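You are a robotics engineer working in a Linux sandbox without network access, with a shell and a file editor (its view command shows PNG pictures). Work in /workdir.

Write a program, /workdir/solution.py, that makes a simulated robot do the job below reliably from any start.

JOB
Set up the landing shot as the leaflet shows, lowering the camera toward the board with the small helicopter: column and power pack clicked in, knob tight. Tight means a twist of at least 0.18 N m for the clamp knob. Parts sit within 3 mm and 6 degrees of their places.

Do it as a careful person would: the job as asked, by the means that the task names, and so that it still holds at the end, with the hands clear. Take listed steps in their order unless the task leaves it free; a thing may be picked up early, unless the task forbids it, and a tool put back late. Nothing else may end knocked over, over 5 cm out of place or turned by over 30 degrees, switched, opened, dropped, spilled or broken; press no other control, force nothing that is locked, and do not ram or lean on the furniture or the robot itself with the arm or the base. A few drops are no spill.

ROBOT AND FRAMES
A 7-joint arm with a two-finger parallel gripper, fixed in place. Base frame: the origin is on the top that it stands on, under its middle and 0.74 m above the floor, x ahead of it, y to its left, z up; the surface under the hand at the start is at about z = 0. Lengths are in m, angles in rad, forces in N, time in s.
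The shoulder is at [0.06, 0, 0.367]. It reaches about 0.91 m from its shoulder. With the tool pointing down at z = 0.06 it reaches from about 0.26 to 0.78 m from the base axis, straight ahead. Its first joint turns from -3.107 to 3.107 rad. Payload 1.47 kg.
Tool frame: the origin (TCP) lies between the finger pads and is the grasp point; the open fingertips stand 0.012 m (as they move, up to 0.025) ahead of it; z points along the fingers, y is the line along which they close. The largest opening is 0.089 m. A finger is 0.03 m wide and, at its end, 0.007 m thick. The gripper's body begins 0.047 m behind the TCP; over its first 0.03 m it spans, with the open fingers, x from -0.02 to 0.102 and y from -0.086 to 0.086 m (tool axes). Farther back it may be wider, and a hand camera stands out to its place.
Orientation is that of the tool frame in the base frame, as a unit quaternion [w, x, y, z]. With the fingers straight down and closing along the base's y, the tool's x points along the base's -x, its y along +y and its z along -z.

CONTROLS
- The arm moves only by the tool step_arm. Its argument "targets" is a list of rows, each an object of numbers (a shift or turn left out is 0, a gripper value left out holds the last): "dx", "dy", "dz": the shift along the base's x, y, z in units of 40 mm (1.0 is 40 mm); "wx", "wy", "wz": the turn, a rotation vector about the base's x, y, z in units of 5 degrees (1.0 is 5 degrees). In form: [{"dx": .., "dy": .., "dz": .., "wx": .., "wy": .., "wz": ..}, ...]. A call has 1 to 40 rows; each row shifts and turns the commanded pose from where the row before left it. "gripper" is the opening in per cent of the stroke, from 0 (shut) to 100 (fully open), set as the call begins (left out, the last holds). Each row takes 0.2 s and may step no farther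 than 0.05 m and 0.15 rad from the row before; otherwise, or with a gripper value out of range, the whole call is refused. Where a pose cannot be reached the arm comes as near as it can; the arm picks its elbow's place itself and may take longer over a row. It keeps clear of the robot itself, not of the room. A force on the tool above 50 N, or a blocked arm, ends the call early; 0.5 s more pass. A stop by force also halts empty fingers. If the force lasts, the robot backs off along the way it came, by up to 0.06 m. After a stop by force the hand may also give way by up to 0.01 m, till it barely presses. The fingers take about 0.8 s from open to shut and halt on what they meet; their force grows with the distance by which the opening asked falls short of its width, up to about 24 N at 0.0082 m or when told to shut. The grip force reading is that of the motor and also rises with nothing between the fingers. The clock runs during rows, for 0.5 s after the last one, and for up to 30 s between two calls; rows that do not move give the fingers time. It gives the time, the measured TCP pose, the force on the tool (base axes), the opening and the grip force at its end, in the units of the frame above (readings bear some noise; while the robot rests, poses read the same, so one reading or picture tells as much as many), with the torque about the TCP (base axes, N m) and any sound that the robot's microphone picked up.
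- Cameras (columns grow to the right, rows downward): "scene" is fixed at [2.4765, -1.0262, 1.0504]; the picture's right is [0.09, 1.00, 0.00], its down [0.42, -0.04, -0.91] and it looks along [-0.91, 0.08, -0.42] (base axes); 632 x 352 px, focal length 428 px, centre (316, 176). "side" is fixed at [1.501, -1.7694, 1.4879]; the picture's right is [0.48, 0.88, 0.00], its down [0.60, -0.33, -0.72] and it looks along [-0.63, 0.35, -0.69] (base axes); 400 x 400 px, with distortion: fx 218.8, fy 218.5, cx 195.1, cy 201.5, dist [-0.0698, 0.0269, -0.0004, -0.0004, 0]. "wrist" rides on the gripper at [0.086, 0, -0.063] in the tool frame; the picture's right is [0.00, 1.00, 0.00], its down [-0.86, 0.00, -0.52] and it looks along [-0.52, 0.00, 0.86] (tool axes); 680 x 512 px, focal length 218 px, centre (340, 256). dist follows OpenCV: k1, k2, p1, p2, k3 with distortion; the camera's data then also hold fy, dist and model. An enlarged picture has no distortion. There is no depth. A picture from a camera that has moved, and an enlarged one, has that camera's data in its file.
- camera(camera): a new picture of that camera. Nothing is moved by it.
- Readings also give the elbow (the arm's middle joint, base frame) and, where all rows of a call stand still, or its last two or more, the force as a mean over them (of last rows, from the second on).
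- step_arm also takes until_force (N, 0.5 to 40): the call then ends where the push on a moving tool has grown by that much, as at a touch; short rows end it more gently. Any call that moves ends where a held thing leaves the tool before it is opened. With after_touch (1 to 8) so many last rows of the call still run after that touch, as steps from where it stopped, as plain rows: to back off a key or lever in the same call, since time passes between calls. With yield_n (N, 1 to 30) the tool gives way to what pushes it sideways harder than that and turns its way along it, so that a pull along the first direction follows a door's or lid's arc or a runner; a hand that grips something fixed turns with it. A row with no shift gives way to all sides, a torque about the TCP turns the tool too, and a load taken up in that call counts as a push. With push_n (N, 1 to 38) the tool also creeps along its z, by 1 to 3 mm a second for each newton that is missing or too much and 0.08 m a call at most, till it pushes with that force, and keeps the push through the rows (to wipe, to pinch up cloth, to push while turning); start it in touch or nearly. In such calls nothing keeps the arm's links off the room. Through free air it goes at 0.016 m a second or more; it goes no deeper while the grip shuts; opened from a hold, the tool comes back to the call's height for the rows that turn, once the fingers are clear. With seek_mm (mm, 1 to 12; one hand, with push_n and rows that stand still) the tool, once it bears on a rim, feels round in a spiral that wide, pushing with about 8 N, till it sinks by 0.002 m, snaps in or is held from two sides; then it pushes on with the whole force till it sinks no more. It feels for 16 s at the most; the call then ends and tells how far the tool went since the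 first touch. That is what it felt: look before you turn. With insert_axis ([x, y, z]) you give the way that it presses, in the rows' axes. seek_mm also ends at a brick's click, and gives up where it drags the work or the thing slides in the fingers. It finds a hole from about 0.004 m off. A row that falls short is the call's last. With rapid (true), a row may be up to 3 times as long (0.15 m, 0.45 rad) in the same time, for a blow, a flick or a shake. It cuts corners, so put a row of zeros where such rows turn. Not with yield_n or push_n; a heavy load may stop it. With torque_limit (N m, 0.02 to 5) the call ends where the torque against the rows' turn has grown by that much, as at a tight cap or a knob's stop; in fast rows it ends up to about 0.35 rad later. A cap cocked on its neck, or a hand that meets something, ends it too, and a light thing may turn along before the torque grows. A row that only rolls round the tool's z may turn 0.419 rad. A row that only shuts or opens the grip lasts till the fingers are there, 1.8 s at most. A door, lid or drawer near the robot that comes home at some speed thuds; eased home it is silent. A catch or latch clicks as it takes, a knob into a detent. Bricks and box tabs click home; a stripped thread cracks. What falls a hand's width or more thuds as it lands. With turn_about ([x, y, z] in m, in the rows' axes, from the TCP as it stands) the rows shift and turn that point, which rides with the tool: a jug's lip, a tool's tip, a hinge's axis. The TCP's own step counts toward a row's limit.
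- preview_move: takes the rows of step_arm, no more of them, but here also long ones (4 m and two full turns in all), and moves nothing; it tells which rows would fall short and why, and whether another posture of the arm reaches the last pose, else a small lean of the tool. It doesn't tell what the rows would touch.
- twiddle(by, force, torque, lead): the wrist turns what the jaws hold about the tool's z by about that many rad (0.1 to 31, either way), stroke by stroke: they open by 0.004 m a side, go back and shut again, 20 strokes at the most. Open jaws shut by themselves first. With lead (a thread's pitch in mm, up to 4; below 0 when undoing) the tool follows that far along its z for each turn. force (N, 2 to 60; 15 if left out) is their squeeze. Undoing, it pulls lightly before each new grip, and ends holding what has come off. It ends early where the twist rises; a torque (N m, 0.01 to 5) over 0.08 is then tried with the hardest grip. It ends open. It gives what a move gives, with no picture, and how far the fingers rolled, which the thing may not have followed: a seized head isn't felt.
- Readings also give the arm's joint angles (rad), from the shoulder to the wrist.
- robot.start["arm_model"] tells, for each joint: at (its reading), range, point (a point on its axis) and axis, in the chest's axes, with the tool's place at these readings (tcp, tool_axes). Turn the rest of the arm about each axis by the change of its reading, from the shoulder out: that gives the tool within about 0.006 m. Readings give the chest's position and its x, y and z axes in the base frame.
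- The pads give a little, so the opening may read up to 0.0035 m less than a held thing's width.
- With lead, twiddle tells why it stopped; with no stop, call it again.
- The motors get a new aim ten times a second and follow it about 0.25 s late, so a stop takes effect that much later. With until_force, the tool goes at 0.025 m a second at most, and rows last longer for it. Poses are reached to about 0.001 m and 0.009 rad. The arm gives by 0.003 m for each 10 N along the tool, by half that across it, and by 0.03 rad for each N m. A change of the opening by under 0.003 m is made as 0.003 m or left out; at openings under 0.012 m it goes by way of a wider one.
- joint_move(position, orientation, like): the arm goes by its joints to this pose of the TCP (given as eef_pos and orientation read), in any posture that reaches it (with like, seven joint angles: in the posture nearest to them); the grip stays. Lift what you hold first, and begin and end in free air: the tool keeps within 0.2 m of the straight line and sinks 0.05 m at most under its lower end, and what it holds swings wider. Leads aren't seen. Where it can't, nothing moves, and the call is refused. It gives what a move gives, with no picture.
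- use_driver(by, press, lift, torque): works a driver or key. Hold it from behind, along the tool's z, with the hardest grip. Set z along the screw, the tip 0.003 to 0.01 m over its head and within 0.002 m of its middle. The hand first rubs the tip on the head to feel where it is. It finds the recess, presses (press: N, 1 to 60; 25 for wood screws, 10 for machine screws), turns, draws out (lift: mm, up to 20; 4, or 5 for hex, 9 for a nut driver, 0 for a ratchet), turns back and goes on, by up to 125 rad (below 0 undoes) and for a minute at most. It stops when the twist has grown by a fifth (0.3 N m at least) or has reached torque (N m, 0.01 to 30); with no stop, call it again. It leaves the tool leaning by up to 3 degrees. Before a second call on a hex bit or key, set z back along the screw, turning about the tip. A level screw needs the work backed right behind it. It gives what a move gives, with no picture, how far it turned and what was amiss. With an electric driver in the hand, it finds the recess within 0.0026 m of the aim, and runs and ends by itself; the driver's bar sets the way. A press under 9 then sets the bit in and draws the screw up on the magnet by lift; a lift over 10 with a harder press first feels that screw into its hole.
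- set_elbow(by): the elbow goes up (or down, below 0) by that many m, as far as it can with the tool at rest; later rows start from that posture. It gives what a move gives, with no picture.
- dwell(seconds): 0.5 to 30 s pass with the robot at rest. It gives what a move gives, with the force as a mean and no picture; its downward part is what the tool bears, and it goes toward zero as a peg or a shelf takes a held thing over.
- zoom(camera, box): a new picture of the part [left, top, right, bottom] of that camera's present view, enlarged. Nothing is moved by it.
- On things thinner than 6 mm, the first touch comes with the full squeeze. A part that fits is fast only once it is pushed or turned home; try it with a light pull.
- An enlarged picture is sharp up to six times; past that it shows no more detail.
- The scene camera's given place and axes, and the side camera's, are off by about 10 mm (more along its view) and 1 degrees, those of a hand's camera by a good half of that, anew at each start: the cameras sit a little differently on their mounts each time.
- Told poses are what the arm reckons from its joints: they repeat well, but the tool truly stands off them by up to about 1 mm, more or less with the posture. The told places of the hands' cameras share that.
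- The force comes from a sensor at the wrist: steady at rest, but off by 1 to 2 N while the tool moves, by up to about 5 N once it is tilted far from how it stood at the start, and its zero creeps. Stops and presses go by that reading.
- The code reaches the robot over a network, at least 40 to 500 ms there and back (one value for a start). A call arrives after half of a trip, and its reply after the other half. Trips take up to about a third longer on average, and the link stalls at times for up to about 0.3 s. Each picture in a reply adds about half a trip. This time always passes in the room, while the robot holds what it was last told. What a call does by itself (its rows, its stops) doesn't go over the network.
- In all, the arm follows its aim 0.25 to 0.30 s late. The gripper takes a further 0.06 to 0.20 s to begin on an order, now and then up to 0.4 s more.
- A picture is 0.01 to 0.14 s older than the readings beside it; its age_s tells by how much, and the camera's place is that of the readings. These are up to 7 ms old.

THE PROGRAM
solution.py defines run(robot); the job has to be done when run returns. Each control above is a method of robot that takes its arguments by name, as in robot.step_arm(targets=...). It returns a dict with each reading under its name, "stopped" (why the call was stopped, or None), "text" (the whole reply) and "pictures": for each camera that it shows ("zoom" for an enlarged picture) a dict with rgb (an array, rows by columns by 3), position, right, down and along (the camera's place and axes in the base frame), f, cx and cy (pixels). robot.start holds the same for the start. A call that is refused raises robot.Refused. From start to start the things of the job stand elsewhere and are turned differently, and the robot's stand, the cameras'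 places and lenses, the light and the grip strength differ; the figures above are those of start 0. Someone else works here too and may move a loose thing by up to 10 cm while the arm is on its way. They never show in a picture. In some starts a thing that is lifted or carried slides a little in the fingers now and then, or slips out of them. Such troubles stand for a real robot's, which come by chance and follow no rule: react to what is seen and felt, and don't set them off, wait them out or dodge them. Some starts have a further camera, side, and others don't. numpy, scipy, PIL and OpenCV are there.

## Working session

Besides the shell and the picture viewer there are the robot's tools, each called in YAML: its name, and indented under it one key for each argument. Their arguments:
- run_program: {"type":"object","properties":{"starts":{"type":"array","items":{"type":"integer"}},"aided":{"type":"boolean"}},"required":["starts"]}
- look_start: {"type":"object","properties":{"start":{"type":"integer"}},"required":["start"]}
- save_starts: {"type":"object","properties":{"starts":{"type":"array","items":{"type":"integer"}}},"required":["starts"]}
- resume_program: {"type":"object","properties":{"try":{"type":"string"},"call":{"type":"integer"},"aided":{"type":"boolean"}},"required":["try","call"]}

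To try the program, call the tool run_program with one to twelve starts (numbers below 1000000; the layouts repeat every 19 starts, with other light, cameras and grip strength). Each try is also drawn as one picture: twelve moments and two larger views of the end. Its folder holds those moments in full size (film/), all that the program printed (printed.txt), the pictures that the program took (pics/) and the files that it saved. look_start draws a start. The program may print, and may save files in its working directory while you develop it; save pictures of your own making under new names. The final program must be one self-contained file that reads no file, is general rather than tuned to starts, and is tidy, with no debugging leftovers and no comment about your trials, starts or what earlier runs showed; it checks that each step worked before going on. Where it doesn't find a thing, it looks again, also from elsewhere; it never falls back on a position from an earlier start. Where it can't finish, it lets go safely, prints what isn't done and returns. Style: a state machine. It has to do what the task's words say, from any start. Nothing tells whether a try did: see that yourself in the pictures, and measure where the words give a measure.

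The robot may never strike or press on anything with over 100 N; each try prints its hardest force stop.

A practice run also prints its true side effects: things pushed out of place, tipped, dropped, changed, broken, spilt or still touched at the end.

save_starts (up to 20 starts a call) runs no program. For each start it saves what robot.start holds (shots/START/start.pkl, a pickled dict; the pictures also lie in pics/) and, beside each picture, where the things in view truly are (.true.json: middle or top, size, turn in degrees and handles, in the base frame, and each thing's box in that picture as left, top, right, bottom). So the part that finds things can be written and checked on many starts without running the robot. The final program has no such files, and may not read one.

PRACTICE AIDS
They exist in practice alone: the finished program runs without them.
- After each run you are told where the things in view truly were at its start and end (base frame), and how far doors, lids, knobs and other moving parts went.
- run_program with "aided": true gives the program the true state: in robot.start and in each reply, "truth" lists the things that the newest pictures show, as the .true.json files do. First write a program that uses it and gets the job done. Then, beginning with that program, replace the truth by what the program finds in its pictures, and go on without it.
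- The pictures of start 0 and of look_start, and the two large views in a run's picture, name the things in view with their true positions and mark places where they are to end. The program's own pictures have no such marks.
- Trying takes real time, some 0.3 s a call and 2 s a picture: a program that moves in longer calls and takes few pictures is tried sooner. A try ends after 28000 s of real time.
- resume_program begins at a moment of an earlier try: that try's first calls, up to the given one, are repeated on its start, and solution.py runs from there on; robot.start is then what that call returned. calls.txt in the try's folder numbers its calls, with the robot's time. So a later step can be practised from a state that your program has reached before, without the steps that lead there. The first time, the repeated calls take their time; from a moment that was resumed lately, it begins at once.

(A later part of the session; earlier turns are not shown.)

```bash
cd /workdir; cat src/60_pilot.py; cat src/30_vision.py
```

```text
class Scene:
    """What is known of the table, and the floor above which the hand is safe from what is not known."""

    def __init__(self):
        self.board = self.leaflet = None
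        self.parts, self.lost_at, self.fast, self.unsure, self.floor = {}, {}, set(), set(), 0.29
        self.spots = np.array([(x, y, 0.) for x in np.arange(-0.8, 0.8, 0.025) for y in np.arange(-0.8, 0.8, 0.025)])
        self.is_table = np.zeros(len(self.spots), bool)

    def boxes(self, but=None):
        boxes = list(STAND_BOXES)
        if self.board is not None:
            boxes += placed(self.board, BOARD_BOXES + WALL_BOXES)
            if self.leaflet is None:
                boxes += placed(self.board, [box(640, 300, 0, 280, 0, 270)])
        if self.leaflet is not None:
            boxes += placed(self.leaflet, LEAFLET_BOXES)
        return boxes + [b for part, T in self.parts.items() if part is not but for b in placed(T, part.boxes)]

    def bodies(self, but=None):
        fixed = [(STAND, np.eye(4)), (BOARD, self.board), (LEAFLET, self.leaflet)]
        loose = [(part.shape, T) for part, T in self.parts.items() if part is not but]
        return [(shape, T) for shape, T in fixed + loose if T is not None]

    def home(self, part):
        """Where the leaflet puts a part, going by where its bearer is."""
        return levelled((self.board if part.bearer is None else self.parts[part.bearer]) @ part.seat)

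    def at_turn_of(self, part):
        """The scene as it will be once the parts before this one are in their places."""
        scene = copy.copy(self)
        scene.parts = dict(self.parts)
        for earlier in PARTS[:PARTS.index(part)]:
            scene.parts[earlier] = scene.home(earlier)
        return scene

    def ground_under(self, point):
        """The spot on the board or the table under a point."""
        on_board = (np.abs(apply(inv(self.board), point)[:2]) < BOARD_BOXES[0][1][:2]).all()
        return np.array([*point[:2], GROUND / 1000 * on_board])

    def is_taken(self, point):
        """Whether a point lies within a known part, the robot's stand or the leaflet."""
        boxes = STAND_BOXES + [b for part, T in self.parts.items() for b in placed(T, part.boxes)]
        boxes += [] if self.leaflet is None else placed(self.leaflet, LEAFLET_BOXES[:1])
        return clearance(np.array([[*point, 0.]]), boxes) < 0.002

    def lose(self, part):
        if part not in self.fast:
            self.lost_at[part] = apply(self.parts.pop(part), part.shape.middle)
            self.unsure.discard(part)

    def missing(self):
        return [part for part in PARTS if part not in self.parts]

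    def map_table(self, view):
        uv = view.project(self.spots)
        seen = view.contains(uv)
        self.is_table[seen] |= view.colours['table'][tuple(uv[seen].astype(int).T[::-1])]

    def free_spots(self, part, near):
        """Roomy places on the table for a part, within easy reach and not far from near, the best first."""
        outside, edges = self.spots[~self.is_table], ConvexHull(self.spots[self.is_table, :2]).equations
        to_edge = -(self.spots[:, :2] @ edges[:, :2].T + edges[:, 2]).max(1)
        inland = to_edge > 0.04 + norm(part.shape.v - part.balance).max()
        spots = np.array([spot for spot in self.spots[inland & (np.abs(norm(self.spots) - 0.48) < 0.17)]
                          if norm(outside - spot).min() > 0.045]).reshape(-1, 3)
        ball = np.column_stack([spots + (0, 0, 0.02), np.full(len(spots), part.shape.radius + 0.03)])
        cost = -40 * clearance(ball[:, None], self.boxes(part)) + 4 * np.abs(norm(spots) - 0.48) + norm(spots - near)
        best = []
        for spot in spots[np.argsort(cost)]:
            if all(norm(spot - other) > 0.09 for other in best):
                best.append(spot)
        return best[:4]


ATTITUDES = np.array([frame(turn(lean * np.cos(way), lean * np.sin(way), 0) @ turn(0, 0, yaw) @ turn(0, np.pi, 0))
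                      for lean in (0, 0.3, 0.6, 0.9) for way in np.arange(8 if lean else 1) * np.pi / 4
                      for yaw in np.arange(12) * np.pi / 6])


class Pilot:
    """Takes the hand, and what it holds, through the free space of the scene."""

    def __init__(self, robot, scene):
        self.arm, self.planner, self.scene = Arm(robot), Planner(robot.start), scene
        self.held = self.in_hand = self.anchor = self.support = None
        self.handled = set()

    def load(self):
        spheres = hand_spheres(self.arm.width)
        return spheres if self.held is None else np.vstack([spheres, carried(self.in_hand, self.held.spheres)])

    def travel(self, T, q):
        """Go by the joints to the pose T in the posture q, in legs short enough to run as planned."""
        kin = self.planner.kin
        legs = self.planner.route(self.arm.q, q, self.scene.boxes(), self.load(), self.scene.floor, self.is_holding())
        here = self.arm.q
        while legs:
            way = kin.forward(np.linspace(here, legs[0], 11))[0]
            path = way[:, :3, 3]
            if (norm(path - np.linspace(path[0], path[-1], 11)).max() < 0.1
                    and path[:, 2].min() > min(path[0, 2], path[-1, 2]) - 0.03):
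                try:
                    self.arm.swing_to(way[-1] if len(legs) > 1 else T, legs[0])
                    here = legs.pop(0)
                    continue
                except Refusal:
                    if np.abs(legs[0] - here).max() < 0.1:
                        raise
            legs.insert(0, (here + legs[0]) / 2)

    def face(self, point, distance, slant, unlike=()):
        """Bring the camera to see the point from about this far and this far off the vertical,
        with the hand turned otherwise than in the poses unlike."""
        boxes = self.scene.boxes()
        for scale in (1, 1.25, 1.6, 2.2):
            poses = ATTITUDES.copy()
            aim = apply(self.arm.mount, scale * distance * unit(np.array([0, -0.3, 1])))
            poses[:, :3, 3] = point - poses[:, :3, :3] @ aim
            rays = unit(apply(poses, self.arm.mount[:3, 3]) - point)
            cost = 2 * np.abs(np.arccos(rays[:, 2]) - slant)
            for T in unlike:
                cost += 0.6 * np.maximum(0, 1.4 - Rot.from_matrix(poses[:, :3, :3] @ T[:3, :3].T).magnitude())
                cost += 1.5 * np.maximum(0, 0.45 - norm(poses[:, 2, :3] - T[2, :3]))
            sight = point + rays[:, None] * np.linspace(0.05, scale * distance, 12)[:, None]
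            cost += 2 * (clearance(np.dstack([sight, np.full(sight.shape[:2], 0.01)]), boxes) < 0)
            load = self.load()
            free = (clearance(carried(poses, load), boxes) > 0.025) & (lowest(poses, load) > self.scene.floor)
            if free.any():
                q, strain = self.planner.postures(poses[free, None], boxes, self.arm.q)
                best = np.argmin(strain + cost[free])
                if strain[best] + cost[free][best] < 1.5 * scale:
                    return self.travel(poses[free][best], q[best])
        raise Trouble('no place to look from')

    def rise(self, least=0.):
        """Go straight up to carrying height."""
        top = over(self.arm.aim, self.load(), least)
        if top[2, 3] > self.arm.aim[2, 3] + 0.002:
            self.arm.go_to(top, 0.012)

    def slide_to(self, T):
        """Move the open hand in to a pose, minding any touch."""
        if not self.arm.move_to(T, 0.005, until_force=5) and not self.arm.move_to(T, 0.002, until_force=5):
            if norm(T[:3, 3] - self.arm.pose[:3, 3]) > 0.003:
                raise Trouble('the hand met something')

    def take(self, part, width):
        """Shut the fingers on a part that should be this wide between them."""
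        self.arm.set_opening(0)
        self.handled.add(part)
        if abs(self.arm.width + 0.0005 - width) > 0.004:
            self.arm.set_opening(max(width, self.arm.width) + LEAST_SLACK)
            raise Trouble(f'the fingers missed the {part.name}')
        self.held, self.in_hand = part, inv(self.arm.pose) @ self.scene.parts.pop(part)
        self.anchor, self.support = self.in_hand, 0.

    def is_holding(self):
        return self.held is not None and self.arm.width > 0.008

    def lift_out(self):
        """Raise the held part clear of whatever is under it."""
        for _ in range(5):
            self.rise(0.012)
            if clearance(carried(self.arm.pose, self.load()), self.scene.boxes()) > 0.01:
                break

    def back_out(self):
        """Draw the empty hand back if it is among things, and rise."""
        hand = carried(self.arm.pose, self.load())
        if min(clearance(hand, self.scene.boxes()), lowest(np.eye(4), hand) - 0.03) < 0.015:
            self.arm.move_to(self.arm.aim @ BACK_OFF, 0.008, until_force=15)
        self.rise()

    def lower(self, level, force):
        """Take the tool down toward a level till it meets this force; gives how far above the level it stays."""
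        arm = self.arm
        arm.move_by(-(arm.aim[2, 3] - level + 0.005) * UP, step=0.002, until_force=force)
        return arm.pose[2, 3] - level

    def release(self, T):
        """Let go of the held part at the pose T, slide back from it and rise."""
        arm, part = self.arm, self.held
        arm.set_opening(widest_opening(arm.pose, arm.width + 0.0015, self.scene.boxes()))
        self.scene.parts[part], self.held = T, None
        arm.go_to(arm.aim @ BACK_OFF, 0.008)
        self.rise()

# ------------------------------------------------------------------ vision
def sort_colours(rgb, tone):
    """The table's tone (taken from the picture where it shows enough), and masks of the colours judged by it."""
    log = np.log(cv2.GaussianBlur(rgb.astype(np.float32), (0, 0), 0.8) + 6)
    tones = np.dstack([log[..., 0] - log[..., 1], log[..., 2] - log[..., 1], log[..., 1]])
    usual, spread = ((-0.33, -0.12, 5.), (0.19, 0.18, 0.8)) if tone is None else (tone, (0.07, 0.07, 0.5))
    green = (np.abs(tones - usual) < spread).all(2)
    tone = np.median(tones[green], axis=0) if green.mean() > 0.04 else np.array(usual)
    red, blue, light = np.moveaxis(tones - tone, 2, 0)
    grey = (red > 0.1) & (red < 0.44) & (blue > -0.08) & (blue < 0.28)
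    yellow = (blue < -0.4) & (red + 0.5 * blue < 0.27)
    return tone, {'table': (np.abs(red + 0.05) < 0.14) & (np.abs(blue) < 0.14) & (light > -1.2),
                  'pale': grey & (light > -0.55), 'dark': grey & (light < -0.2) | (red < 0.44) & (light < -1.2),
                  'blue': (blue > 0.3) & (red < 0.15), 'red': (red > 0.65) & (blue > -0.22), 'yellow': yellow,
                  'sand': (red > 0.5) & (blue < -0.28) & ~yellow}


class View:
    """One picture of the hand camera, with the pose of the tool and of the camera in the tool."""

    def __init__(self, picture, tool, mount, width, tone=None):
        self.rgb, self.f, self.c = picture['rgb'], picture['f'], np.array([picture['cx'], picture['cy']]) - 0.5
        self.tool, self.pose, self.hand = tool, tool @ mount, (hand_shape(width), tool)
        self.size = np.array(self.rgb.shape[1::-1])
        self.smooth = cv2.GaussianBlur(np.log(self.rgb.astype(np.float32) + 25), (0, 0), 0.9)
        self.tone, self.colours = sort_colours(self.rgb, tone)

    def pixels(self, local):
        return self.f * local[..., :2] / np.maximum(local[..., 2:], 1e-3) + self.c

    def project(self, points):
        return self.pixels(apply(inv(self.pose), points))

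    def contains(self, uv, border=3):
        return ((uv > border) & (uv < self.size - 1 - border)).all(-1)

    def pixel_size(self, point):
        return apply(inv(self.pose), point)[2] / self.f

    def on_level(self, uv, z):
        """Where the rays through these pixels meet the level z."""
        uv = np.atleast_2d(uv)
        rays = np.column_stack([(uv - self.c) / self.f, np.ones(len(uv))]) @ self.pose[:3, :3].T
        return self.pose[:3, 3] + rays * ((z - self.pose[2, 3]) / np.minimum(rays[:, 2], -1e-6))[:, None]

    def outline(self, bodies, grow=0):
        """The pixels that the (shape, pose) bodies cover, each of their pieces taken as convex."""
        mask = np.zeros(self.rgb.shape[:2], np.uint8)
        for shape, T in bodies:
            local = apply(inv(self.pose) @ T, shape.v)
            for piece in shape.pieces:
                front, back = local[piece][local[piece, 2] >= 0.01], local[piece][local[piece, 2] < 0.01]
                if len(front):
                    share = (front[:, None, 2:] - 0.01) / (front[:, None, 2:] - back[:, 2:])
                    cuts = (front[:, None] + share * (back - front[:, None])).reshape(-1, 3)
                    uv = np.clip(self.pixels(np.vstack([front, cuts])), -30000, 30000)
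                    cv2.fillConvexPoly(mask, cv2.convexHull(np.round(uv).astype(np.int32)), 1)
        return cv2.dilate(mask, np.ones((2 * grow + 1,) * 2, np.uint8)) > 0

    def hidden(self, points, bodies):
        """Which points lie behind a face of one of the (shape, pose) bodies."""
        out = np.zeros(len(points), bool)
        if not len(points):
            return out
        to_camera = inv(self.pose)
        local = apply(to_camera, points)
        rays, seen = unit(local), self.pixels(local)
        for shape, T in bodies:
            tri = apply(to_camera @ T, shape.v)[shape.triangles]
            uv = self.pixels(tri)
            normal = np.cross(tri[:, 1] - tri[:, 0], tri[:, 2] - tri[:, 0])
            depth = (normal * tri[:, 0]).sum(1)
            use = (depth < 0) & (uv.max(1) > seen.min(0)).all(1) & (uv.min(1) < seen.max(0)).all(1)
            if use.any():
                tri, normal, depth = tri[use], normal[use], depth[use]
                inside = np.ones((len(points), len(tri)), bool)
                for k in range(3):
                    inside &= rays @ np.cross(tri[:, k], tri[:, k - 1]).T >= 0
                i, j = np.nonzero(inside)
                reach = depth[j] / np.minimum((rays[i] * normal[j]).sum(1), -1e-15)
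                out[i[reach < norm(local[i]) - 0.0008]] = True
        return out

    def visible_edges(self, shape, T, others=()):
        """Indices of the edge samples that show as outline or crease."""
        eye = unit(apply(inv(T), self.pose[:3, 3]) - shape.points)
        f1, f2 = (shape.n1 * eye).sum(1) > 0, (shape.n2 * eye).sum(1) > 0
        local = apply(inv(self.pose) @ T, shape.points)
        use = ((f1 != f2) | (shape.sharp & f1)) & (local[:, 2] > 0.02) & self.contains(self.pixels(local))
        idx = np.nonzero(use & (np.abs((shape.along * eye).sum(1)) < 0.97))[0]
        return idx[~self.hidden(apply(T, shape.points[idx]), [(shape, T), self.hand, *others])]

    def edge_matches(self, shape, T, idx, reach):
        """For each sample its normal, and the three strongest edges across it: their places and weights."""
        uv = self.project(apply(T, shape.points[idx]))
        tangent = unit(self.project(apply(T, shape.points[idx] + 1e-4 * shape.along[idx])) - uv)
        normal = tangent[:, ::-1] * [1, -1]
        colour = 0
        for side in (-2, 0, 2):
            grid = (uv + side * tangent)[:, None] + np.arange(-reach - 1, reach + 2)[:, None] * normal[:, None]
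            colour = colour + cv2.remap(self.smooth, grid.astype(np.float32), None, cv2.INTER_LINEAR,
                                        borderMode=cv2.BORDER_REPLICATE)
        change = (colour[:, 2:] - colour[:, :-2]) / 6
        grey = change.mean(2, keepdims=True)
        g = np.sqrt(grey[..., 0] ** 2 + 3 * ((change - grey) ** 2).mean(2))
        left, mid, right = g[:, :-2], g[:, 1:-1], g[:, 2:]
        peak = np.where((mid >= left) & (mid > right), mid, 0)
        fine = np.arange(1 - reach, reach) + 0.5 * (left - right) / np.minimum(left - 2 * mid + right, -1e-9)
        best = np.argsort(-peak, 1)[:, :3]
        strength = np.take_along_axis(peak, best, 1)
        offset = np.where(strength > 0, np.take_along_axis(fine, best, 1), 1e3)
        return normal, (uv * normal).sum(1, keepdims=True) + offset, strength ** 2 / (strength ** 2 + 0.025 ** 2)


def fit(shape, guess, views, sigma, slack, others=(), pivot=None, blur=0.0002):
    """Move a shape from its guessed pose onto the edges in the views.

    sigma is the prior spread of the three shifts and turns about the pivot frame (by default the
    shape's middle, with the base's axes), slack how far off an edge may be at first and blur how
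    true the shape is. Gives the pose and the share of the shape's edges that were found.
    """
    if pivot is None:
        pivot = shift(*apply(guess, shape.middle))
    rest, x, sigma = inv(pivot) @ guess, np.zeros(6), np.maximum(sigma, 1e-6)
    support, T = 0., guess
    sizes = [max(view.pixel_size(apply(guess, shape.middle)), 1e-5) for view in views]
    for stage in np.geomspace(slack, min(slack, 4 * blur), 5):
        J, D, W, S = [], [], [], []
        nudged = np.array([pivot @ twist(x + step) @ rest for step in np.vstack([np.zeros(6), 1e-5 * np.eye(6)])])
        for view, size in zip(views, sizes):
            idx = view.visible_edges(shape, T, others)
            if len(idx):
                reach = int(np.clip(stage / size, 4, 60))
                normal, places, weights = view.edge_matches(shape, T, idx, reach)
                across = (view.project(apply(nudged, shape.points[idx])) * normal).sum(2)
                J.append((across[1:] - across[0]).T / 1e-5)
                D.append(places - across[0][:, None])
                W.append(weights)
                S.append(np.tile([reach / 2, max(0.8, reach / 6, blur / size)], (len(idx), 1)))
        if sum(map(len, J)) < 12:
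            return guess, 0.
        J, D, W, S = map(np.vstack, (J, D, W, S))
        step = np.zeros(6)
        for mix in np.linspace(0, 1, 8):
            spread = S[:, :1] ** (1 - mix) * S[:, 1:] ** mix
            d = D - (J @ step)[:, None]
            near = W * np.exp(-0.5 * (d / spread) ** 2)
            w = near / (near.sum(1, keepdims=True) + 0.1) * W / (3 * S[:, 1:]) ** 2
            H = J.T @ (J * w.sum(1, keepdims=True)) + np.diag(sigma ** -2.)
            step += np.linalg.solve(H, J.T @ (w * d).sum(1) - (x + step) / sigma ** 2)
        x += step
        T = pivot @ twist(x) @ rest
        support = (W * np.exp(-0.25 * (d / spread) ** 2)).max(1).mean()
    return T, float(support)


def on_table(spread, yaw_spread):
    """The prior of a thing that can slide and turn, but not rise or tilt."""
    return np.array([spread, spread, 0.0003, 0.001, 0.001, yaw_spread])


def calibrate(views, seen, board):
    """The camera's pose in the tool, the board's pose and how far the views of the board disagree with both."""
    corners = BOARD.v[:16]
    wanted = [apply(inv(view.pose) @ T, corners) for view, T in zip(views, seen)]

    def poses(x):
        return CAMERA_IN_TOOL @ twist(x[:6]), flat(*board[:2, 3] + x[6:8], yaw_of(board) + x[8])

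    def misses(x):
        mount, T = poses(x)
        gaps = [apply(inv(view.tool @ mount) @ T, corners) - want for view, want in zip(views, wanted)]
        return np.r_[np.ravel(gaps), 0.02 * x[:6]]

    best = least_squares(misses, np.zeros(9), x_scale=0.01)
    return *poses(best.x), np.sqrt(np.mean(best.fun ** 2))
```

```bash
cd /workdir; cat src/20_parts.py; cat dev/log.py; cat dev/lib.py
```

```text
# --------------------------------------------------------------- the parts
ROUND = 24


class Grip:
    """Two opposite sides for the pads, given in mm: the closing axis, their distance and points between them
    (or pairs of facing points on them), of which the pads must cover a share with a margin. With less
    margin than firm the grip is a makeshift, which only serves to move or turn the part on the table."""

    def __init__(self, axis, width, points, share=0.3, margin=3., firm=0.):
        self.axis, self.share = np.array(axis, float), share
        self.width, self.margin, self.firm = width / 1000, margin / 1000, firm / 1000
        self.points = np.reshape(points, (len(points), -1, 3))[::1 + len(points) // 80] / 1000


def corner_grips(one, other, points):
    """The grips across the corners of a block with these two sides."""
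    diagonals = np.add(one, other), np.subtract(one, other)
    return [Grip(unit(diagonal), norm(diagonal), points, margin=4.5, firm=np.inf) for diagonal in diagonals]


def patch(xs, ys, zs):
    """A grid of points over these three spans."""
    return list(itertools.product(*(np.linspace(a, b, 1 + int((b - a) / 2.5)) for a, b in (xs, ys, zs))))


class Part:
    """A part's model and what the leaflet asks of it.

    Its frame is at the middle of its foot. It sits at the offset seat from the part that bears it (or
    from the board), goes in by depth, looks the same in folds turns about its z and has its weight (N)
    at balance. Lengths are given in mm.
    """

    def __init__(self, name, shape, boxes, grips, colour, seat, depth, folds, weight, balance, bearer=None):
        self.name, self.shape, self.boxes, self.grips, self.colour = name, shape, boxes, grips, colour
        self.seat, self.depth, self.bearer = shift(*np.array(seat) / 1000), depth / 1000, bearer
        self.folds, self.weight, self.balance = folds, weight, np.array(balance) / 1000
        self.twins = np.array([flat(0, 0, 2 * np.pi * k / folds) for k in range(folds)])
        cells = np.unique(np.round(shape.points / 0.008), axis=0, return_index=True)[1]
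        self.spheres = np.column_stack([shape.points[cells], np.full(len(cells), 0.002)])
        self.stances, self.rests = self.find_stances(0.0015), self.find_stances(-0.0035)

    def find_stances(self, least):
        """The poses on a table with its balance point this far within its foot: upright, then the steadiest."""
        v, found = self.shape.v - self.balance, []
        for normal in np.unique(np.round(ConvexHull(v).equations[:, :3], 4), axis=0):
            R = Rot.align_vectors([-UP], [normal])[0].as_matrix()
            points = v @ R.T
            foot = ConvexHull(points[points[:, 2] < points[:, 2].min() + 0.0004, :2], qhull_options='QJ')
            found.append((-foot.equations[:, 2].max(), R))
        kept = [np.eye(3)]
        for margin, R in sorted(found, key=lambda entry: -entry[0]):
            if margin > least and all((self.twins[:, :3, :3] @ R[2] @ other[2]).max() < 0.96 for other in kept):
                kept.append(R)
        return [self.set_on_table(R) for R in kept]

    def set_on_table(self, R):
        """The pose with this attitude in which it touches the table, with its balance point over the origin."""
        return frame(R, (*-R[:2] @ self.balance, -(self.shape.v @ R[2]).min()))

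    def rights_itself(self, R, stance):
        """Whether the part, let go in this attitude, rolls into this stance."""
        v, up = self.shape.v - self.balance, R[2]
        for _ in range(80):
            foot = v[(v @ up).argmin()]
            up = unit(up + 0.015 * unit(foot - (foot @ up) * up))
        return (self.twins[:, :3, :3] @ up @ stance[2, :3]).max() > 0.98

    def turned_like(self, T, like):
        """Of the poses that look the same as T, the one nearest to like."""
        yaw, step = yaw_of(inv(T) @ like), 2 * np.pi / self.folds
        return T @ flat(0, 0, yaw if self.folds == ROUND else step * round(yaw / step))

    def is_near(self, T, other):
        """Whether the part lies much the same in two poses."""
        return norm(apply(self.turned_like(T, other), self.shape.v) - apply(other, self.shape.v)).max() < 0.007


def boulder(name, corners, colour, crater, balance):
    """A boulder is gripped where its outermost points face each other, with the pads well past both."""
    shape, grips = Shape(lump(corners, core=(0, 0, 14)), crease=3), []
    points = 1000 * shape.points
    for rise, count in ((0, 18), (0.4, 9), (-0.4, 9), (0.8, 6), (-0.8, 6), (1.2, 3), (-1.2, 3), (np.pi / 2, 1)):
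        for axis in (turn(0, 0, k * np.pi / count) @ turn(0, rise, 0)[:, 0] for k in range(count)):
            along = points @ axis
            near, far = points[along < along.min() + 1.5], points[along > along.max() - 1.5]
            pairs = np.array(list(itertools.product(near, far)))
            pairs = pairs[unit(pairs[:, 1] - pairs[:, 0]) @ axis > 0.96]
            if len(pairs):
                grips.append(Grip(axis, np.ptp(along) - 1.5, pairs, share=0, margin=4.5, firm=6.5))
    boxes = [box(*np.ptp(points[:, :2], axis=0), 0, points[:, 2].max())]
    return Part(name, shape, boxes, grips, colour, (*crater, GROUND), 7, 1, 0.8, balance)


def helicopter_shape():
    solids = [block(27.4, 27.4, 15, 40), post(4.8, 40, 65, n=12), block(29.5, 29.5, 65, 69.5)]
    for a, b in itertools.product((-1, 1), repeat=2):
        solids += [post(3.4, 0, 4, 24.1 * a, 24.1 * b, 12), rod((24.1 * a, 24.1 * b, 4), (17 * a, 17 * b, 35), 1.5)]
    blade = [(x, side * y, z) for x, y in ((5, 3.5), (20.6, 6.6), (62.7, 2.4)) for side in (-1, 1) for z in (-0.6, 0.6)]
    solids += [turned(lump(blade), 0, 0, yaw + half, to=(0, 0, z))
               for yaw, z in ((0.175, 48.8), (-0.175, 57.7)) for half in (0, np.pi)]
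    return Shape(*solids, spacing=3., crease=1.)


def camera_shape():
    profile = [(44 - 6 * (1 - np.sin(a)), 3 * (1 - np.cos(a))) for a in np.arange(4) * np.pi / 6]
    rings = [(side, 33 + z) for side, z in profile] + [(side, 67 - z) for side, z in profile[::-1]]
    rim = [(38, 28, 67), (38, 28, 75), (33.6, 23.6, 75), (30.6, 20.6, 73.5), (30.6, 20.6, 67)]
    return Shape(post(13.8, 0, 33), loft([rounded_square(side, max(side / 2 - 19, 0.2), z) for side, z in rings]),
                 loft([square(*ring) for ring in rim], hollow=True))


X, Y = (1, 0, 0), (0, 1, 0)
BLACK_BOULDER = boulder('black boulder', [
    (-5.7, -13.3, 0), (18.9, 0.4, 0), (1, -17.2, 0.4), (6.8, 10.2, 0.5), (17.5, -3.6, 0.5), (18.4, -3, 0.7),
    (-9.6, 13.1, 0.8), (17, 3.4, 1.3), (-1.1, -17.6, 1.9), (7.2, 10.5, 2.4), (-10, -10.3, 3.1), (-8.7, -12.5, 3.5),
    (-3.1, -16.9, 3.7), (-13, -5.2, 4), (-13.9, -8, 5.2), (-1.1, -18.5, 5.7), (19.5, 4.3, 6.7), (-16.3, 6, 6.8),
    (-16.5, 7.6, 8.1), (-18.5, -4.2, 8.7), (-4.8, -17.5, 9.2), (-15.1, -12.1, 10.1), (-20, 1.4, 10.5),
    (1.3, -18.6, 10.8), (-20.1, -6.9, 11), (-0.1, -18.8, 11), (-5.6, 15.1, 13.7), (-11.8, -16.3, 14.5),
    (-15.1, -14.1, 15.4), (-21.3, -8.5, 16), (-9.3, -17.6, 16.8), (-13.2, -14.8, 16.9), (-19.1, -10.6, 17.3),
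    (-2.4, -18.4, 17.4), (-20.6, -6.7, 17.5), (-6.3, -16.6, 19.4), (5.4, -17.1, 20.5), (-3.7, 16.9, 20.9),
    (-17.4, 5.3, 21.8), (9.8, 14.9, 22.8), (-1.4, 16.9, 22.8), (5.6, -15.8, 23.1), (9.4, -14.1, 23.3),
    (-4.9, 16.6, 23.4), (20.5, 10.2, 24.4), (17.7, 11.3, 25.2), (6.8, 15.9, 25.4), (11.1, -12.2, 25.4),
    (20.6, 8.9, 25.5), (-10.8, 11.2, 25.6), (18.3, 8.8, 26.9), (16.5, -6, 27.2), (18.5, 2.8, 29), (3.1, 11.5, 29.1),
    (18, -3.2, 30), (10.3, 8.1, 30.6)], 'dark', BLACK_CRATER, (1, -0.2, 13.8))
WHITE_BOULDER = boulder('white boulder', [
    (-2.7, -4, 0), (2.2, 11.7, 0), (9.4, 10.6, 0), (4.8, 11.4, 0.4), (14.4, 6.3, 0.5), (19.2, -6.5, 0.5),
    (11.8, -13.2, 0.6), (11.6, 10, 0.7), (-17.2, 10.3, 0.8), (5.4, 14.1, 0.8), (14.5, -12.2, 0.8), (-12.8, -11, 0.9),
    (21, -1.9, 1), (15.3, 7.2, 1.5), (-5.1, -9.3, 3), (20.8, 1.4, 4.1), (-19, 11.8, 4.3), (-11.8, -13.8, 4.5),
    (20.6, 1.4, 4.5), (20.1, -7.2, 5.5), (9.7, 17.2, 5.6), (2.6, 16, 5.8), (3.7, 17.3, 6.3), (19, 5.3, 6.8),
    (-13.3, -9.3, 7.6), (-2.1, -16.6, 8), (2.8, -15.7, 8.3), (15.6, 15.7, 10.6), (13.3, -13.4, 10.7),
    (-16.8, 16.4, 12.2), (-11.7, -6.4, 12.9), (-20.8, 13.7, 13.3), (16.2, 14.5, 13.9), (-15, -1.1, 14.4),
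    (-18.7, 15.8, 14.5), (17, -10.8, 15.7), (17.5, -9.5, 16.8), (16.7, -8.2, 18.9), (13.9, 8.6, 22.1),
    (13.6, 11.3, 22.3), (-19.6, 12.3, 23.3), (3, -12.1, 23.7), (12.1, 9.6, 24.2), (-17.5, 11.1, 24.7),
    (13.1, -5.5, 26.6), (-16.4, 11.7, 26.8), (-6.6, 11.3, 26.9), (-6.5, 11.2, 27.3), (13, -0.4, 27.3),
    (-10.6, 5.6, 27.5), (-13.3, 9.1, 28), (12.1, -4.7, 28.1), (-10.6, 9.1, 28.2), (1.8, -8.4, 28.3), (-5.9, 1.9, 29.6),
    (3.3, -6.1, 30.8)], 'pale', WHITE_CRATER, (0.9, 1.5, 12.4))
HELICOPTER = Part(
    'helicopter', helicopter_shape(),
    [box(55, 55, 0, 14), box(48, 48, 14, 26), box(42, 42, 26, 40), box(127, 27, 47, 59), box(29.5, 29.5, 40, 69.5)],
    [Grip(Y, 29.5, patch((-14, 14), (0, 0), (65, 69)), 0.7), Grip(X, 29.5, patch((0, 0), (-14, 14), (65, 69)), 0.7),
     *corner_grips((29.5, 0, 0), (0, 29.5, 0), [(0, 0, 67)])],
    'dark', (*LANDING_RING, GROUND), 7, 2, 0.8, (0, 0, 35))
COLUMN = Part(
    'column', Shape(loft([square(33, 33, 0), square(36, 36, 1.5), square(36, 36, 43)]), block(22, 22, 43, 140),
                    block(14, 14, 140, 155), post(3.9, 155, 172, n=16)),
    [box(36, 36, 0, 43), box(22, 22, 43, 140), box(14, 14, 140, 172)],
    [Grip(X, 22, patch((0, 0), (-10, 10), (48, 138)), 0.6), Grip(X, 36, patch((0, 0), (-17, 17), (3, 42)), 0.2),
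     *corner_grips((36, 0, 0), (0, 0, 43), patch((0, 0), (-17, 17), (21.5, 21.5)))],
    'pale', (*SOCKET, GROUND), 41, 4, 3.2, (0, 0, 57))
BRACKET = Part(
    'bracket', Shape(loft([square(s, s, z) for s, z in ((28.6, 0), (28.6, 18), (14.6, 18), (14.6, 0))], hollow=True),
                     block(17.7, 65.3, 0, 18, 0, -46.95),
                     tube([(27, 0), (27, 18), (22.5, 18), (20.4, 16), (20.4, 0)], 0, -105)),
    [box(28.6, 28.6, 0, 18), box(17.7, 70, 0, 18, 0, -47), drum(27, 0, 18, 0, -105)],
    [Grip(X, 28.6, patch((0, 0), (-14, 14), (1, 17))), Grip(X, 17.7, patch((0, 0), (-76, -16), (1, 17))),
     Grip(UP, 18, patch((-8, 8), (-76, -16), (9, 9))),
     *corner_grips((28.6, 0, 0), (0, 28.6, 0), patch((0, 0), (0, 0), (1, 17))),
     *(Grip(turn(0, 0, yaw)[:, 0], 54, patch((0, 0), (-105, -105), (1, 17)), 0.5) for yaw in (-0.65, 0, 0.65))],
    'blue', (0, 0, 140), 32, 1, 0.6, (0, -58, 9), COLUMN)
KNOB = Part(
    'knob', Shape(tube([(16, 0), (16, 18), (4.3, 18), (4.3, 0)])), [drum(16, 0, 18)],
    [Grip(X, 32, patch((0, 0), (0, 0), (1, 17))), Grip(UP, 18, patch((-11, 11), (-11, 11), (9, 9)))],
    'red', (0, 0, 18), 14, ROUND, 0.4, (0, 0, 9), BRACKET)
LAMP = Part(
    'lamp', Shape(tube([(19.5, 0), (19.5, 22.5), (26, 22.5), (26, 34), (16.45, 34), (14.4, 32.4), (14.4, 0)])),
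    [drum(19.5, 0, 22), drum(26, 22, 34)],
    [Grip(X, 52, patch((0, 0), (0, 0), (23.5, 33.5)), 0.4), Grip(X, 39, patch((0, 0), (0, 0), (1, 22)), 0.5)],
    'pale', (0, -105, -4), 22, ROUND, 0.3, (0, 0, 22), BRACKET)
CAMERA = Part(
    'camera', camera_shape(), [drum(13.8, 0, 33), box(44, 44, 33, 67), box(38, 28, 67, 75)],
    [Grip(X, 44, patch((0, 0), (-19, 19), (36, 64))), Grip(Y, 44, patch((-19, 19), (0, 0), (36, 64)))],
    'dark', (0, 0, 2), 32, 2, 0.9, (0, 0, 42), LAMP)
PACK = Part(
    'power pack', Shape(loft([square(27, 17, 0), square(30, 20, 1.5), square(30, 20, 26)]), spacing=1.2),
    [box(30, 20, 0, 26)],
    [Grip(X, 30, patch((0, 0), (-9, 9), (2, 25))), Grip(Y, 20, patch((-14, 14), (0, 0), (2, 25))),
     Grip(UP, 26, patch((-13, 13), (-8, 8), (13, 13))),
     *corner_grips((30, 0, 0), (0, 0, 26), patch((0, 0), (-9, 9), (13, 13)))],
    'yellow', (0, 0, 66.5), 8.5, 2, 0.3, (0, 0, 13), CAMERA)
BOULDERS = [BLACK_BOULDER, WHITE_BOULDER]
SCENERY = [*BOULDERS, HELICOPTER]
PARTS = [*SCENERY, COLUMN, BRACKET, KNOB, LAMP, CAMERA, PACK]


# ---- dev logging
import pickle, time, functools, io, sys, traceback
np.set_printoptions(precision=1,suppress=True,linewidth=200)
DEV=dict(resume=None,stop=None,calls=0,t=0,truth={},n=0,state='')
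NAMES={'black boulder':BLACK_BOULDER,'white boulder':WHITE_BOULDER,'small helicopter':HELICOPTER,'column':COLUMN,'camera bracket':BRACKET,'clamp knob':KNOB,'ring lamp':LAMP,'descent camera':CAMERA,'power pack':PACK}
_trace=open('trace.txt','w')
def log(*a): print(*a,file=_trace,flush=True)
def mm(v): return np.round(1000*np.asarray(v),1)
def dg(v): return np.round(np.degrees(v),1)
_call=Arm.call
def _c(self,control,**k):
    DEV['calls']+=1
    try: r=_call(self,control,**k)
    except Trouble as e: DEV['calls']-=1; log('   REFUSED',e,str(k)[:400],'from',self.q.tolist()); raise
    if control=='joint_move': log('   #%d'%DEV['calls'],'swing',mm(r['eef_pos']),np.round(r['joint angles'],2).tolist(),'off',round(np.abs(np.array(r['joint angles'])-k['like']).max(),2))
    tr=r.get('truth')
    if tr:
        for t in (tr['things'] if isinstance(tr,dict) else tr):
            if t['name'] in NAMES: DEV['truth'][NAMES[t['name']]]=t
    if 'time_s' in r: DEV['t']=r['time_s']
    if 'eef_pos' in r and control not in('joint_move',) or r.get('stopped'):
        rows=k.get('targets',[]); tot=[40*sum(x.get(a,0) for x in rows) for a in('dx','dy','dz')]
        opt={a:(round(b,3) if isinstance(b,float) else b) for a,b in k.items() if a not in('targets','position','orientation','like')}
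        known=('time_s','eef_pos','orientation','contact_force','ft_torque','width','finger_force','joint angles','elbow','chest','joints allow','mean force','truth','stops so far')
        extra=' | '.join(l for l in r['text'].split('\n') if not l.startswith(known))[:400].replace('the force on the tool changed by as much as was asked; the commanded pose now lies on the row\'s line, as far along as the tool got','touch')
        log('   #%d'%DEV['calls'],control,len(rows),np.array(tot),opt or '','->',mm(r['eef_pos']),'F',np.array(r.get('mean force',r['contact_force'])),'T',mm(r['ft_torque']),'w',mm(r['width']),extra)
    return r
Arm.call=_c
def draw(view,bodies,others=()):
    im=view.rgb.copy()
    for shape,T in bodies:
        idx=view.visible_edges(shape,T,[b for b in list(bodies)+list(others) if b[0] is not shape])
        for u,v in view.project(apply(T,shape.points[idx])): cv2.circle(im,(int(u*16),int(v*16)),16,(255,0,255),-1,cv2.LINE_AA,4)
    return im
_look=Arm.look
def _l(self,*a,**k):
    v=_look(self,*a,**k); DEV['n']+=1; DEV['view']=v; DEV['drawn']=[]
    v.name='v%03d_%s'%(DEV['n'],DEV['state'])
    pickle.dump(dict(png=cv2.imencode('.jpg',v.rgb,[1,97])[1],f=v.f,cx=v.c[0]+.5,cy=v.c[1]+.5,tool=v.tool,mount=self.mount,width=self.width,tone=v.tone,truth=list(DEV['truth'].values())),open(v.name+'.pkl','wb'))
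    return v
Arm.look=_l
def overlay(shape,T):
    v=DEV['view']; DEV['drawn'].append((shape,T)); cv2.imwrite(v.name+'.jpg',draw(v,DEV['drawn'])[...,::-1])
_fit=fit
def fit(*a,**k):
    r=_fit(*a,**k); DEV['fit']=r; DEV.setdefault('sup',[]).append(round(r[1],2)); return r
_locate=locate
def locate(part,*a,**k):
    T,r=_locate(part,*a,**k); t=DEV['truth'].get(part)
    log('  locate',DEV['view'].name,part.name,round(r,2),'' if T is None or not t else 'err %s %s'%(mm(apply(T,part.shape.middle)-t['centre']),dg(yaw_of(flat(0,0,-np.radians(t['yaw']))@T)) if t['tilt']<5 else 'tilt %d/%d'%(dg(np.arccos(np.clip(T[2,2],-1,1))),t['tilt'])))
    if r>POSSIBLE: overlay(part.shape,T)
    return T,r
_mh=Spotter.measure_held
def _m(self,view,*a,**k):
    p=self.pilot; old=p.arm.pose@p.in_hand; DEV['sup']=[]
    try: r=_mh(self,view,*a,**k)
    finally:
        new=p.arm.pose@p.in_hand; t=DEV['truth'].get(p.held)
        log('  held',view.name,'sup',DEV['sup'][0],max(DEV['sup']),len(DEV['sup']),'change',mm(new[:3,3]-old[:3,3]),dg(rotation_between(old,new)),'' if not t else 'err %s %s'%(mm(apply(new,p.held.shape.middle)-t['centre']),dg(yaw_of(flat(0,0,-np.radians(t['yaw']))@new)) if t['tilt']<5 else ''))
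        overlay(p.held.shape,new)
    return r
Spotter.measure_held=_m
_ms=Spotter.measure_seat
def _s(self,part,view,*a,**k):
    old=self.scene.home(part)
    try: r=_ms(self,part,view,*a,**k)
    finally: overlay(BOARD_CLOSE if part.bearer is None else part.bearer.shape,DEV['fit'][0])
    log('  seat',view.name,'sup',DEV['sup'][-1],'' if r is None else 'change %s %s'%(mm(r[:3,3]-old[:3,3]),dg(rotation_between(old,r))[2]))
    return r
Spotter.measure_seat=_s
_mp=Spotter.measure_placed
def _p(self,parts,*a,**k):
    DEV['sup']=[]; r=_mp(self,parts,*a,**k); sc=self.scene
    for p,s in zip(parts,DEV['sup'][-len(parts):]):
        t=DEV['truth'].get(p); T=sc.parts.get(p)
        if T is None or p.bearer not in (None,*sc.parts): log('  placed',p.name,s,'LOST'); continue
        h=sc.home(p)
        log('  placed',p.name,s,'off',mm(T[:3,3]-h[:3,3]),dg(rotation_between(h,T)),'' if not t else 'err %s %s tilt %s'%(mm(apply(T,p.shape.middle)-t['centre']),dg(yaw_of(flat(0,0,-np.radians(t['yaw']))@T)),t['tilt']))
    if T is not None: overlay(p.shape,T)
    return r
Spotter.measure_placed=_p
_lo=Pilot.lower
def _lw(self,*a,**k):
    r=_lo(self,*a,**k); log('  left',mm(r)); return r
Pilot.lower=_lw
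class _P(pickle.Pickler):
    def persistent_id(s,o): return o.name if isinstance(o,Part) else None
class _U(pickle.Unpickler):
    def persistent_load(s,n): return next(p for p in PARTS if p.name==n)
def _state(job):
    return dict(job={k:v for k,v in vars(job).items() if k not in('robot','scene','pilot','arm','spotter','grasps')},scene=vars(job.scene),
        pilot={k:v for k,v in vars(job.pilot).items() if k not in('arm','planner','scene')},arm=dict(mount=job.arm.mount,tone=job.arm.tone,focal=job.arm.focal,clicks=job.arm.clicks,q=job.arm.q,aim=job.arm.aim,pose=job.arm.pose,width=job.arm.width))
class Halt(BaseException): pass
def _wrap(f):
    @functools.wraps(f)
    def g(job):
        part=job.part.name.replace(' ','-') if job.part else ''
        DEV['state']=f.__name__+'_'+part
        _P(open('s%03d_%s.pk'%(DEV['calls'],DEV['state']),'wb')).dump(_state(job))
        log('==',DEV['state'],'t',DEV['t'],'call',DEV['calls'],'cpu',round(time.process_time()))
        if DEV['stop'] and DEV['state'].startswith(DEV['stop']): raise Halt
        try: return f(job)
        except Trouble as e: log('  TROUBLE',e); raise
    return g
for _n in 'find_board calibrate find_leaflet survey choose approach pick carry set_down align seat click tighten press release check inspect recover give_up'.split():
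    if hasattr(Job,_n): setattr(Job,_n,_wrap(getattr(Job,_n)))
def run(robot):
    job=Job(robot); state=job.find_board
    if DEV['resume']:
        name,data=DEV['resume']; import base64,zlib
        s=_U(io.BytesIO(zlib.decompress(base64.b64decode(data)))).load()
        vars(job).update(s['job']); vars(job.scene).update(s['scene']); vars(job.pilot).update(s['pilot']); vars(job.arm).update({k:v for k,v in s['arm'].items() if k not in('q','pose','width','aim') or k=='aim' and norm(v[:3,3]-job.arm.pose[:3,3])<.002})
        DEV['calls']=int(name[1:].split('_')[0]); state=getattr(job,'_'.join(name.split('_')[1:-1]))
    try: job.run(state)
    except Halt: print('halted')
    except Exception: log(traceback.format_exc()); raise
    print('end t',DEV['t'],'calls',DEV['calls'],'cpu',round(time.process_time()),'troubles',job.troubles)
import glob as _g
for _f in sorted(_g.glob('/workdir/src/*.py')): exec(compile(open(_f).read(),_f,'exec'))
import pickle, json, glob, time, sys, os
np.set_printoptions(precision=4,suppress=True,linewidth=200)
def show(name,rgb): cv2.imwrite(name,np.ascontiguousarray(rgb[...,::-1]))
def draw(view, bodies, others=(), im=None, col=(255,0,255)):
    im=view.rgb.copy() if im is None else im
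    for shape,T in bodies:
        idx=view.visible_edges(shape,T,[b for b in list(bodies)+list(others) if b[0] is not shape])
        for u,v in view.project(apply(T,shape.points[idx])):
            cv2.circle(im,(int(u*16),int(v*16)),int(16*.8),col,-1,cv2.LINE_AA,4)
    return im
def label(im,s):
    im=np.ascontiguousarray(im); cv2.putText(im,str(s),(4,22),0,.7,(0,0,0),4); cv2.putText(im,str(s),(4,22),0,.7,(255,255,0),2); return im
def grid(ims,cols,sc=1,name='/workdir/pics/m.png'):
    ims=[cv2.resize(i,None,fx=sc,fy=sc,interpolation=cv2.INTER_AREA) for i in ims]
    while len(ims)%cols: ims.append(ims[0]*0)
    show(name,np.vstack([np.hstack(ims[i:i+cols]) for i in range(0,len(ims),cols)]))
def start_of(s): return pickle.load(open(f'/workdir/shots/{s}/start.pkl','rb'))
def truth_of(s):
    T={}
    for f in glob.glob(f'/workdir/shots/{s}/pics/*.true.json'):
        for t in json.load(open(f))['things']: T[t['name']]=t
    return T
class FakeRobot:
    def __init__(s,st): s.start=st
def ldv(f,mount=None):
    p=pickle.load(open(f,'rb')); p['rgb']=cv2.imdecode(p['png'],1)
    v=View(p,p['tool'],p['mount'] if mount is None else mount,p['width']); v.p=p
    tr=p.get('truth') or []
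    if isinstance(tr,dict): tr=tr['things']
    v.truth={t['name']:t for t in tr}
    return v
NAMES={'black boulder':BLACK_BOULDER,'white boulder':WHITE_BOULDER,'small helicopter':HELICOPTER,'column':COLUMN,'camera bracket':BRACKET,'clamp knob':KNOB,'ring lamp':LAMP,'descent camera':CAMERA,'power pack':PACK}
def true_pose(t):
    p=NAMES[t['name']]; R=turn(0,0,np.radians(t['yaw']))
    if t['tilt']>45: R=R@(turn(0,np.radians(t['tilt']),0) if p is COLUMN else turn(-np.radians(t['tilt']),0,0))
    mid=p.shape.middle*[1,1,1] if 'boulder' not in p.name else np.array([0,0,.015])
    return frame(R,t['centre'])@shift(*-mid)
class _U(pickle.Unpickler):
    def persistent_load(s,n): return next(p for p in PARTS if p.name==n)
def ldstate(f): return _U(open(glob.glob(f)[0],'rb')).load()
def ldv2(f):
    p=pickle.load(open(glob.glob(f)[0],'rb')); p['rgb']=cv2.imdecode(p['png'],1)
    v=View(p,p['tool'],p['mount'],p['width'],p['tone']); v.truth={NAMES[t['name']]:t for t in p['truth']}; v.name=os.path.basename(f)[:-4]; return v
```

```bash
cd /workdir; ls runs/032 | head; d=$(ls -d runs/032/*105* | head -1); echo $d; ls $d | head -5; grep -n "align_power\|seat_power\|release_power\|press_power" $d/trace.txt | head -20; awk '/== carry_power/{f=1} f{print} /== recover/{if(f) exit}' $d/trace.txt | cut -c1-260 | head -70
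```

```text
dev
pics
runs
shotsls: cannot access 'runs/032': No such file or directory
ls: cannot access 'runs/032/*105*': No such file or directory
grep: /trace.txt: No such file or directory
awk: fatal: cannot open file `/trace.txt' for reading: No such file or directory
```

```bash
cd /workdir; cat src/50_motion.py | sed -n 1,150p
```

```text
# -------------------------------------------------------------- kinematics
class Kinematics:
    """Forward and inverse kinematics for many poses at once, from the robot's own arm model."""

    def __init__(self, start):
        model, chest = start['arm_model'], np.array(start['chest position'])
        self.at = np.array(model['at'])
        self.lo, self.hi = np.array(model['range']).T
        self.point, self.axis = np.array(model['point']) + chest, unit(np.array(model['axis']))
        self.tool = frame(Rot.from_matrix(np.array(model['tool_axes']).T).as_matrix(), model['tcp'] + chest)
        self.cross = np.cross(np.eye(3), self.axis[:, None])
        self.bends = np.linspace(3.1, 0.42, 60)
        span = self.forward(np.outer(self.bends, np.eye(7)[3]))[1][:, 4] - self.point[1]
        self.spans, self.leans = norm(span), np.arctan2(span[:, 0], span[:, 2])

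    def forward(self, q):
        """Tool poses, points on the joints' axes and those axes for rows of joint angles."""
        d = np.atleast_2d(q) - self.at
        R, t = np.broadcast_to(np.eye(3), (len(d), 3, 3)), np.zeros((len(d), 3))
        points, axes = np.empty((2, len(d), 7, 3))
        sin, versine = np.sin(d)[..., None, None], 1 - np.cos(d)[..., None, None]
        for j, K in enumerate(self.cross):
            points[:, j], axes[:, j] = R @ self.point[j] + t, R @ self.axis[j]
            R = R @ (np.eye(3) + sin[:, j] * K + versine[:, j] * (K @ K))
            t = points[:, j] - R @ self.point[j]
        T = np.tile(np.eye(4), (len(d), 1, 1))
        T[:, :3, :3], T[:, :3, 3] = R, t
        return T @ self.tool, points, axes

    def inverse(self, goals, q, rounds=20, margin=0.06):
        """Damped least squares from the seeds q; gives the angles and which rows reached their goal."""
        lo, hi = self.lo + margin, self.hi - margin
        q = np.clip(np.atleast_2d(q), lo, hi)
        goals, live = np.broadcast_to(goals, (len(q), 4, 4)), np.arange(len(q))
        for _ in range(rounds):
            T, points, axes = self.forward(q[live])
            spin = Rot.from_matrix(goals[live, :3, :3] @ T[:, :3, :3].transpose(0, 2, 1)).as_rotvec()
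            miss = np.hstack([goals[live, :3, 3] - T[:, :3, 3], 0.3 * spin])
            J = np.concatenate([np.cross(axes, T[:, None, :3, 3] - points), 0.3 * axes], 2).transpose(0, 2, 1)
            off = norm(miss) > 2e-4
            live, miss, J = live[off], miss[off], J[off]
            if not len(live):
                break
            size = norm(miss)[:, None]
            miss, damping = miss * np.minimum(1, 0.12 / size), (1e-5 + 0.02 * np.minimum(size, 0.1))[..., None]
            for _ in range(2):
                Jt = J.transpose(0, 2, 1)
                dq = (Jt @ np.linalg.solve(J @ Jt + damping * np.eye(6), miss[..., None]))[..., 0]
                J = J * ~(((q[live] <= lo) & (dq < 0)) | ((q[live] >= hi) & (dq > 0)))[:, None]
            q[live] = np.clip(q[live] + dq, lo, hi)
        return q, ~np.isin(np.arange(len(q)), live)

    def seeds(self, goals):
        """For each goal, rough postures with the elbow up or to a side and the wrist either way."""
        out = []
        span = apply(goals, (0, 0, -0.247)) - self.point[1]
        reach = np.hypot(span[:, 0], span[:, 1])
        span[:, :2] *= (1 - 0.04 / np.maximum(reach, 0.08))[:, None]
        for swing in (0, 0.7, -0.7):
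            q = np.zeros((len(goals), 7))
            q[:, 2], q[:, 3] = swing, np.interp(norm(span), self.spans, self.bends)
            q[:, 1] = np.arctan2(norm(span[:, :2]), span[:, 2]) - np.interp(norm(span), self.spans, self.leans)
            wrist = self.forward(q)[1][:, 4] - self.point[1]
            q[:, 0] = np.arctan2(span[:, 1], span[:, 0]) - np.arctan2(wrist[:, 1], wrist[:, 0])
            M = self.forward(q)[0][:, :3, :3].transpose(0, 2, 1) @ goals[:, :3, :3]
            for way in (1, -1):
                q[:, 4] = np.arctan2(-way * M[:, 1, 2], -way * M[:, 0, 2])
                q[:, 5] = way * np.arccos(np.clip(M[:, 2, 2], -1, 1))
                q[:, 6] = np.arctan2(-way * M[:, 2, 1], way * M[:, 2, 0])
                out.append(q.copy())
        return np.stack(out, 1)

    def strain(self, q):
        """How awkward postures are: near the joints' ends, stretched out or with the elbow swung aside."""
        room = np.minimum(q - self.lo, self.hi - q)
        return ((np.maximum(0, 1 - room / 0.45) ** 2).sum(-1) + np.maximum(0, 1.1 - q[..., 3])
                + 0.15 * np.abs(q[..., 2]) + 0.05 * np.abs(q[..., 4]) + 0.3 * (q[..., 5] < 0.25))


# ---------------------------------------------------------------- planning
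def clearance(spheres, boxes):
    """The least gap between each set of spheres (..., n, 4) and the boxes, up to 0.05."""
    points, radii = spheres[..., :3].reshape(-1, 3), spheres[..., 3].ravel()
    gap = np.full(len(points), 0.05)
    for T, half, rounded in boxes:
        span = np.abs(T[:3, :3]) @ half + 0.05
        near = np.nonzero(np.abs(points[:, 0] - T[0, 3]) - radii < span[0])[0]
        near = near[(np.abs(points[near, 1:] - T[1:3, 3]) - radii[near, None] < span[1:]).all(1)]
        if len(near):
            local = np.abs((points[near] - T[:3, 3]) @ T[:3, :3])
            out = np.column_stack([norm(local[:, :2]) - half[0], local[:, 2] - half[2]]) if rounded else local - half
            gap[near] = np.minimum(gap[near], norm(np.maximum(out, 0)) + np.minimum(out.max(1), 0) - radii[near])
    return gap.reshape(spheres.shape[:-1]).min(-1)


def lowest(T, spheres):
    """The height of the lowest point of spheres that ride on one pose or on each of a stack of poses."""
    return (T[..., 2, :3] @ spheres[:, :3].T - spheres[:, 3]).min(-1) + T[..., 2, 3]


def placed(T, boxes):
    return [(T @ pose, half, rounded) for pose, half, rounded in boxes]


def carried(T, spheres):
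    """Spheres (n, 4) carried by one pose or by each of a stack of poses."""
    centres = apply(T, spheres[:, :3])
    return np.concatenate([centres, np.broadcast_to(spheres[:, 3:], centres.shape[:-1] + (1,))], -1)


class Planner:
    """Finds clear postures and clear ways between them."""

    def __init__(self, start):
        self.kin = Kinematics(start)
        self.random = np.random.default_rng(0)

    def gaps(self, q, boxes, load=None):
        """For rows of joint angles, the least gap of the arm's links and of the spheres riding on the tool."""
        T, points, axes = self.kin.forward(q)
        shoulder, elbow, wrist, flange = points[:, 1], points[:, 3], points[:, 4], T[:, :3, 3] - 0.247 * T[:, :3, 2]
        links = [(wrist - s * axes[:, 4], r) for s, r in ((0, 0.062), (0.07, 0.068), (0.15, 0.066), (0.23, 0.066))]
        links += [(wrist + s * axes[:, 5], 0.052) for s in (-0.04, 0.04)]
        links += [((wrist + flange) / 2, 0.056), (elbow, 0.1), (elbow / 2 + (wrist - 0.23 * axes[:, 4]) / 2, 0.075)]
        spheres = np.stack([np.column_stack([centre, np.full(len(T), r)]) for centre, r in links], 1)
        gap = np.minimum(clearance(spheres, boxes), (spheres[..., 2] - spheres[..., 3]).min(1))
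        if load is not None:
            spheres = carried(T, load)
            gap = np.minimum(gap, clearance(spheres, boxes))
            for share in (0.3, 0.65, 1):
                upper_arm = shoulder + share * (elbow - shoulder)
                gap = np.minimum(gap, (norm(spheres[..., :3] - upper_arm[:, None]) - spheres[..., 3]).min(1) - 0.085)
        return gap

    def postures(self, tracks, boxes, near=None):
        """For each track of tool poses (n, k, 4, 4), the best posture at its first pose from which the
        arm follows all of it with its links clear, and that posture's cost (infinite without one)."""
        seeds = self.kin.seeds(tracks[:, -1])
        if near is not None:
            seeds = np.concatenate([seeds, np.broadcast_to(near, (len(seeds), 1, 7))], 1)
        n, m = seeds.shape[:2]
        q, cost, live = seeds.reshape(-1, 7), np.zeros(n * m), np.arange(n * m)
        for k in reversed(range(tracks.shape[1])):
            if len(live):
                new, good = self.kin.inverse(tracks[live // m, k], q[live])
                if k < tracks.shape[1] - 1:
                    good &= np.abs(new - q[live]).max(1) < 0.9
                gap = self.gaps(new, boxes)
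                cost[live] = np.maximum(cost[live], self.kin.strain(new) + np.maximum(0, 1 - gap / 0.04))
```

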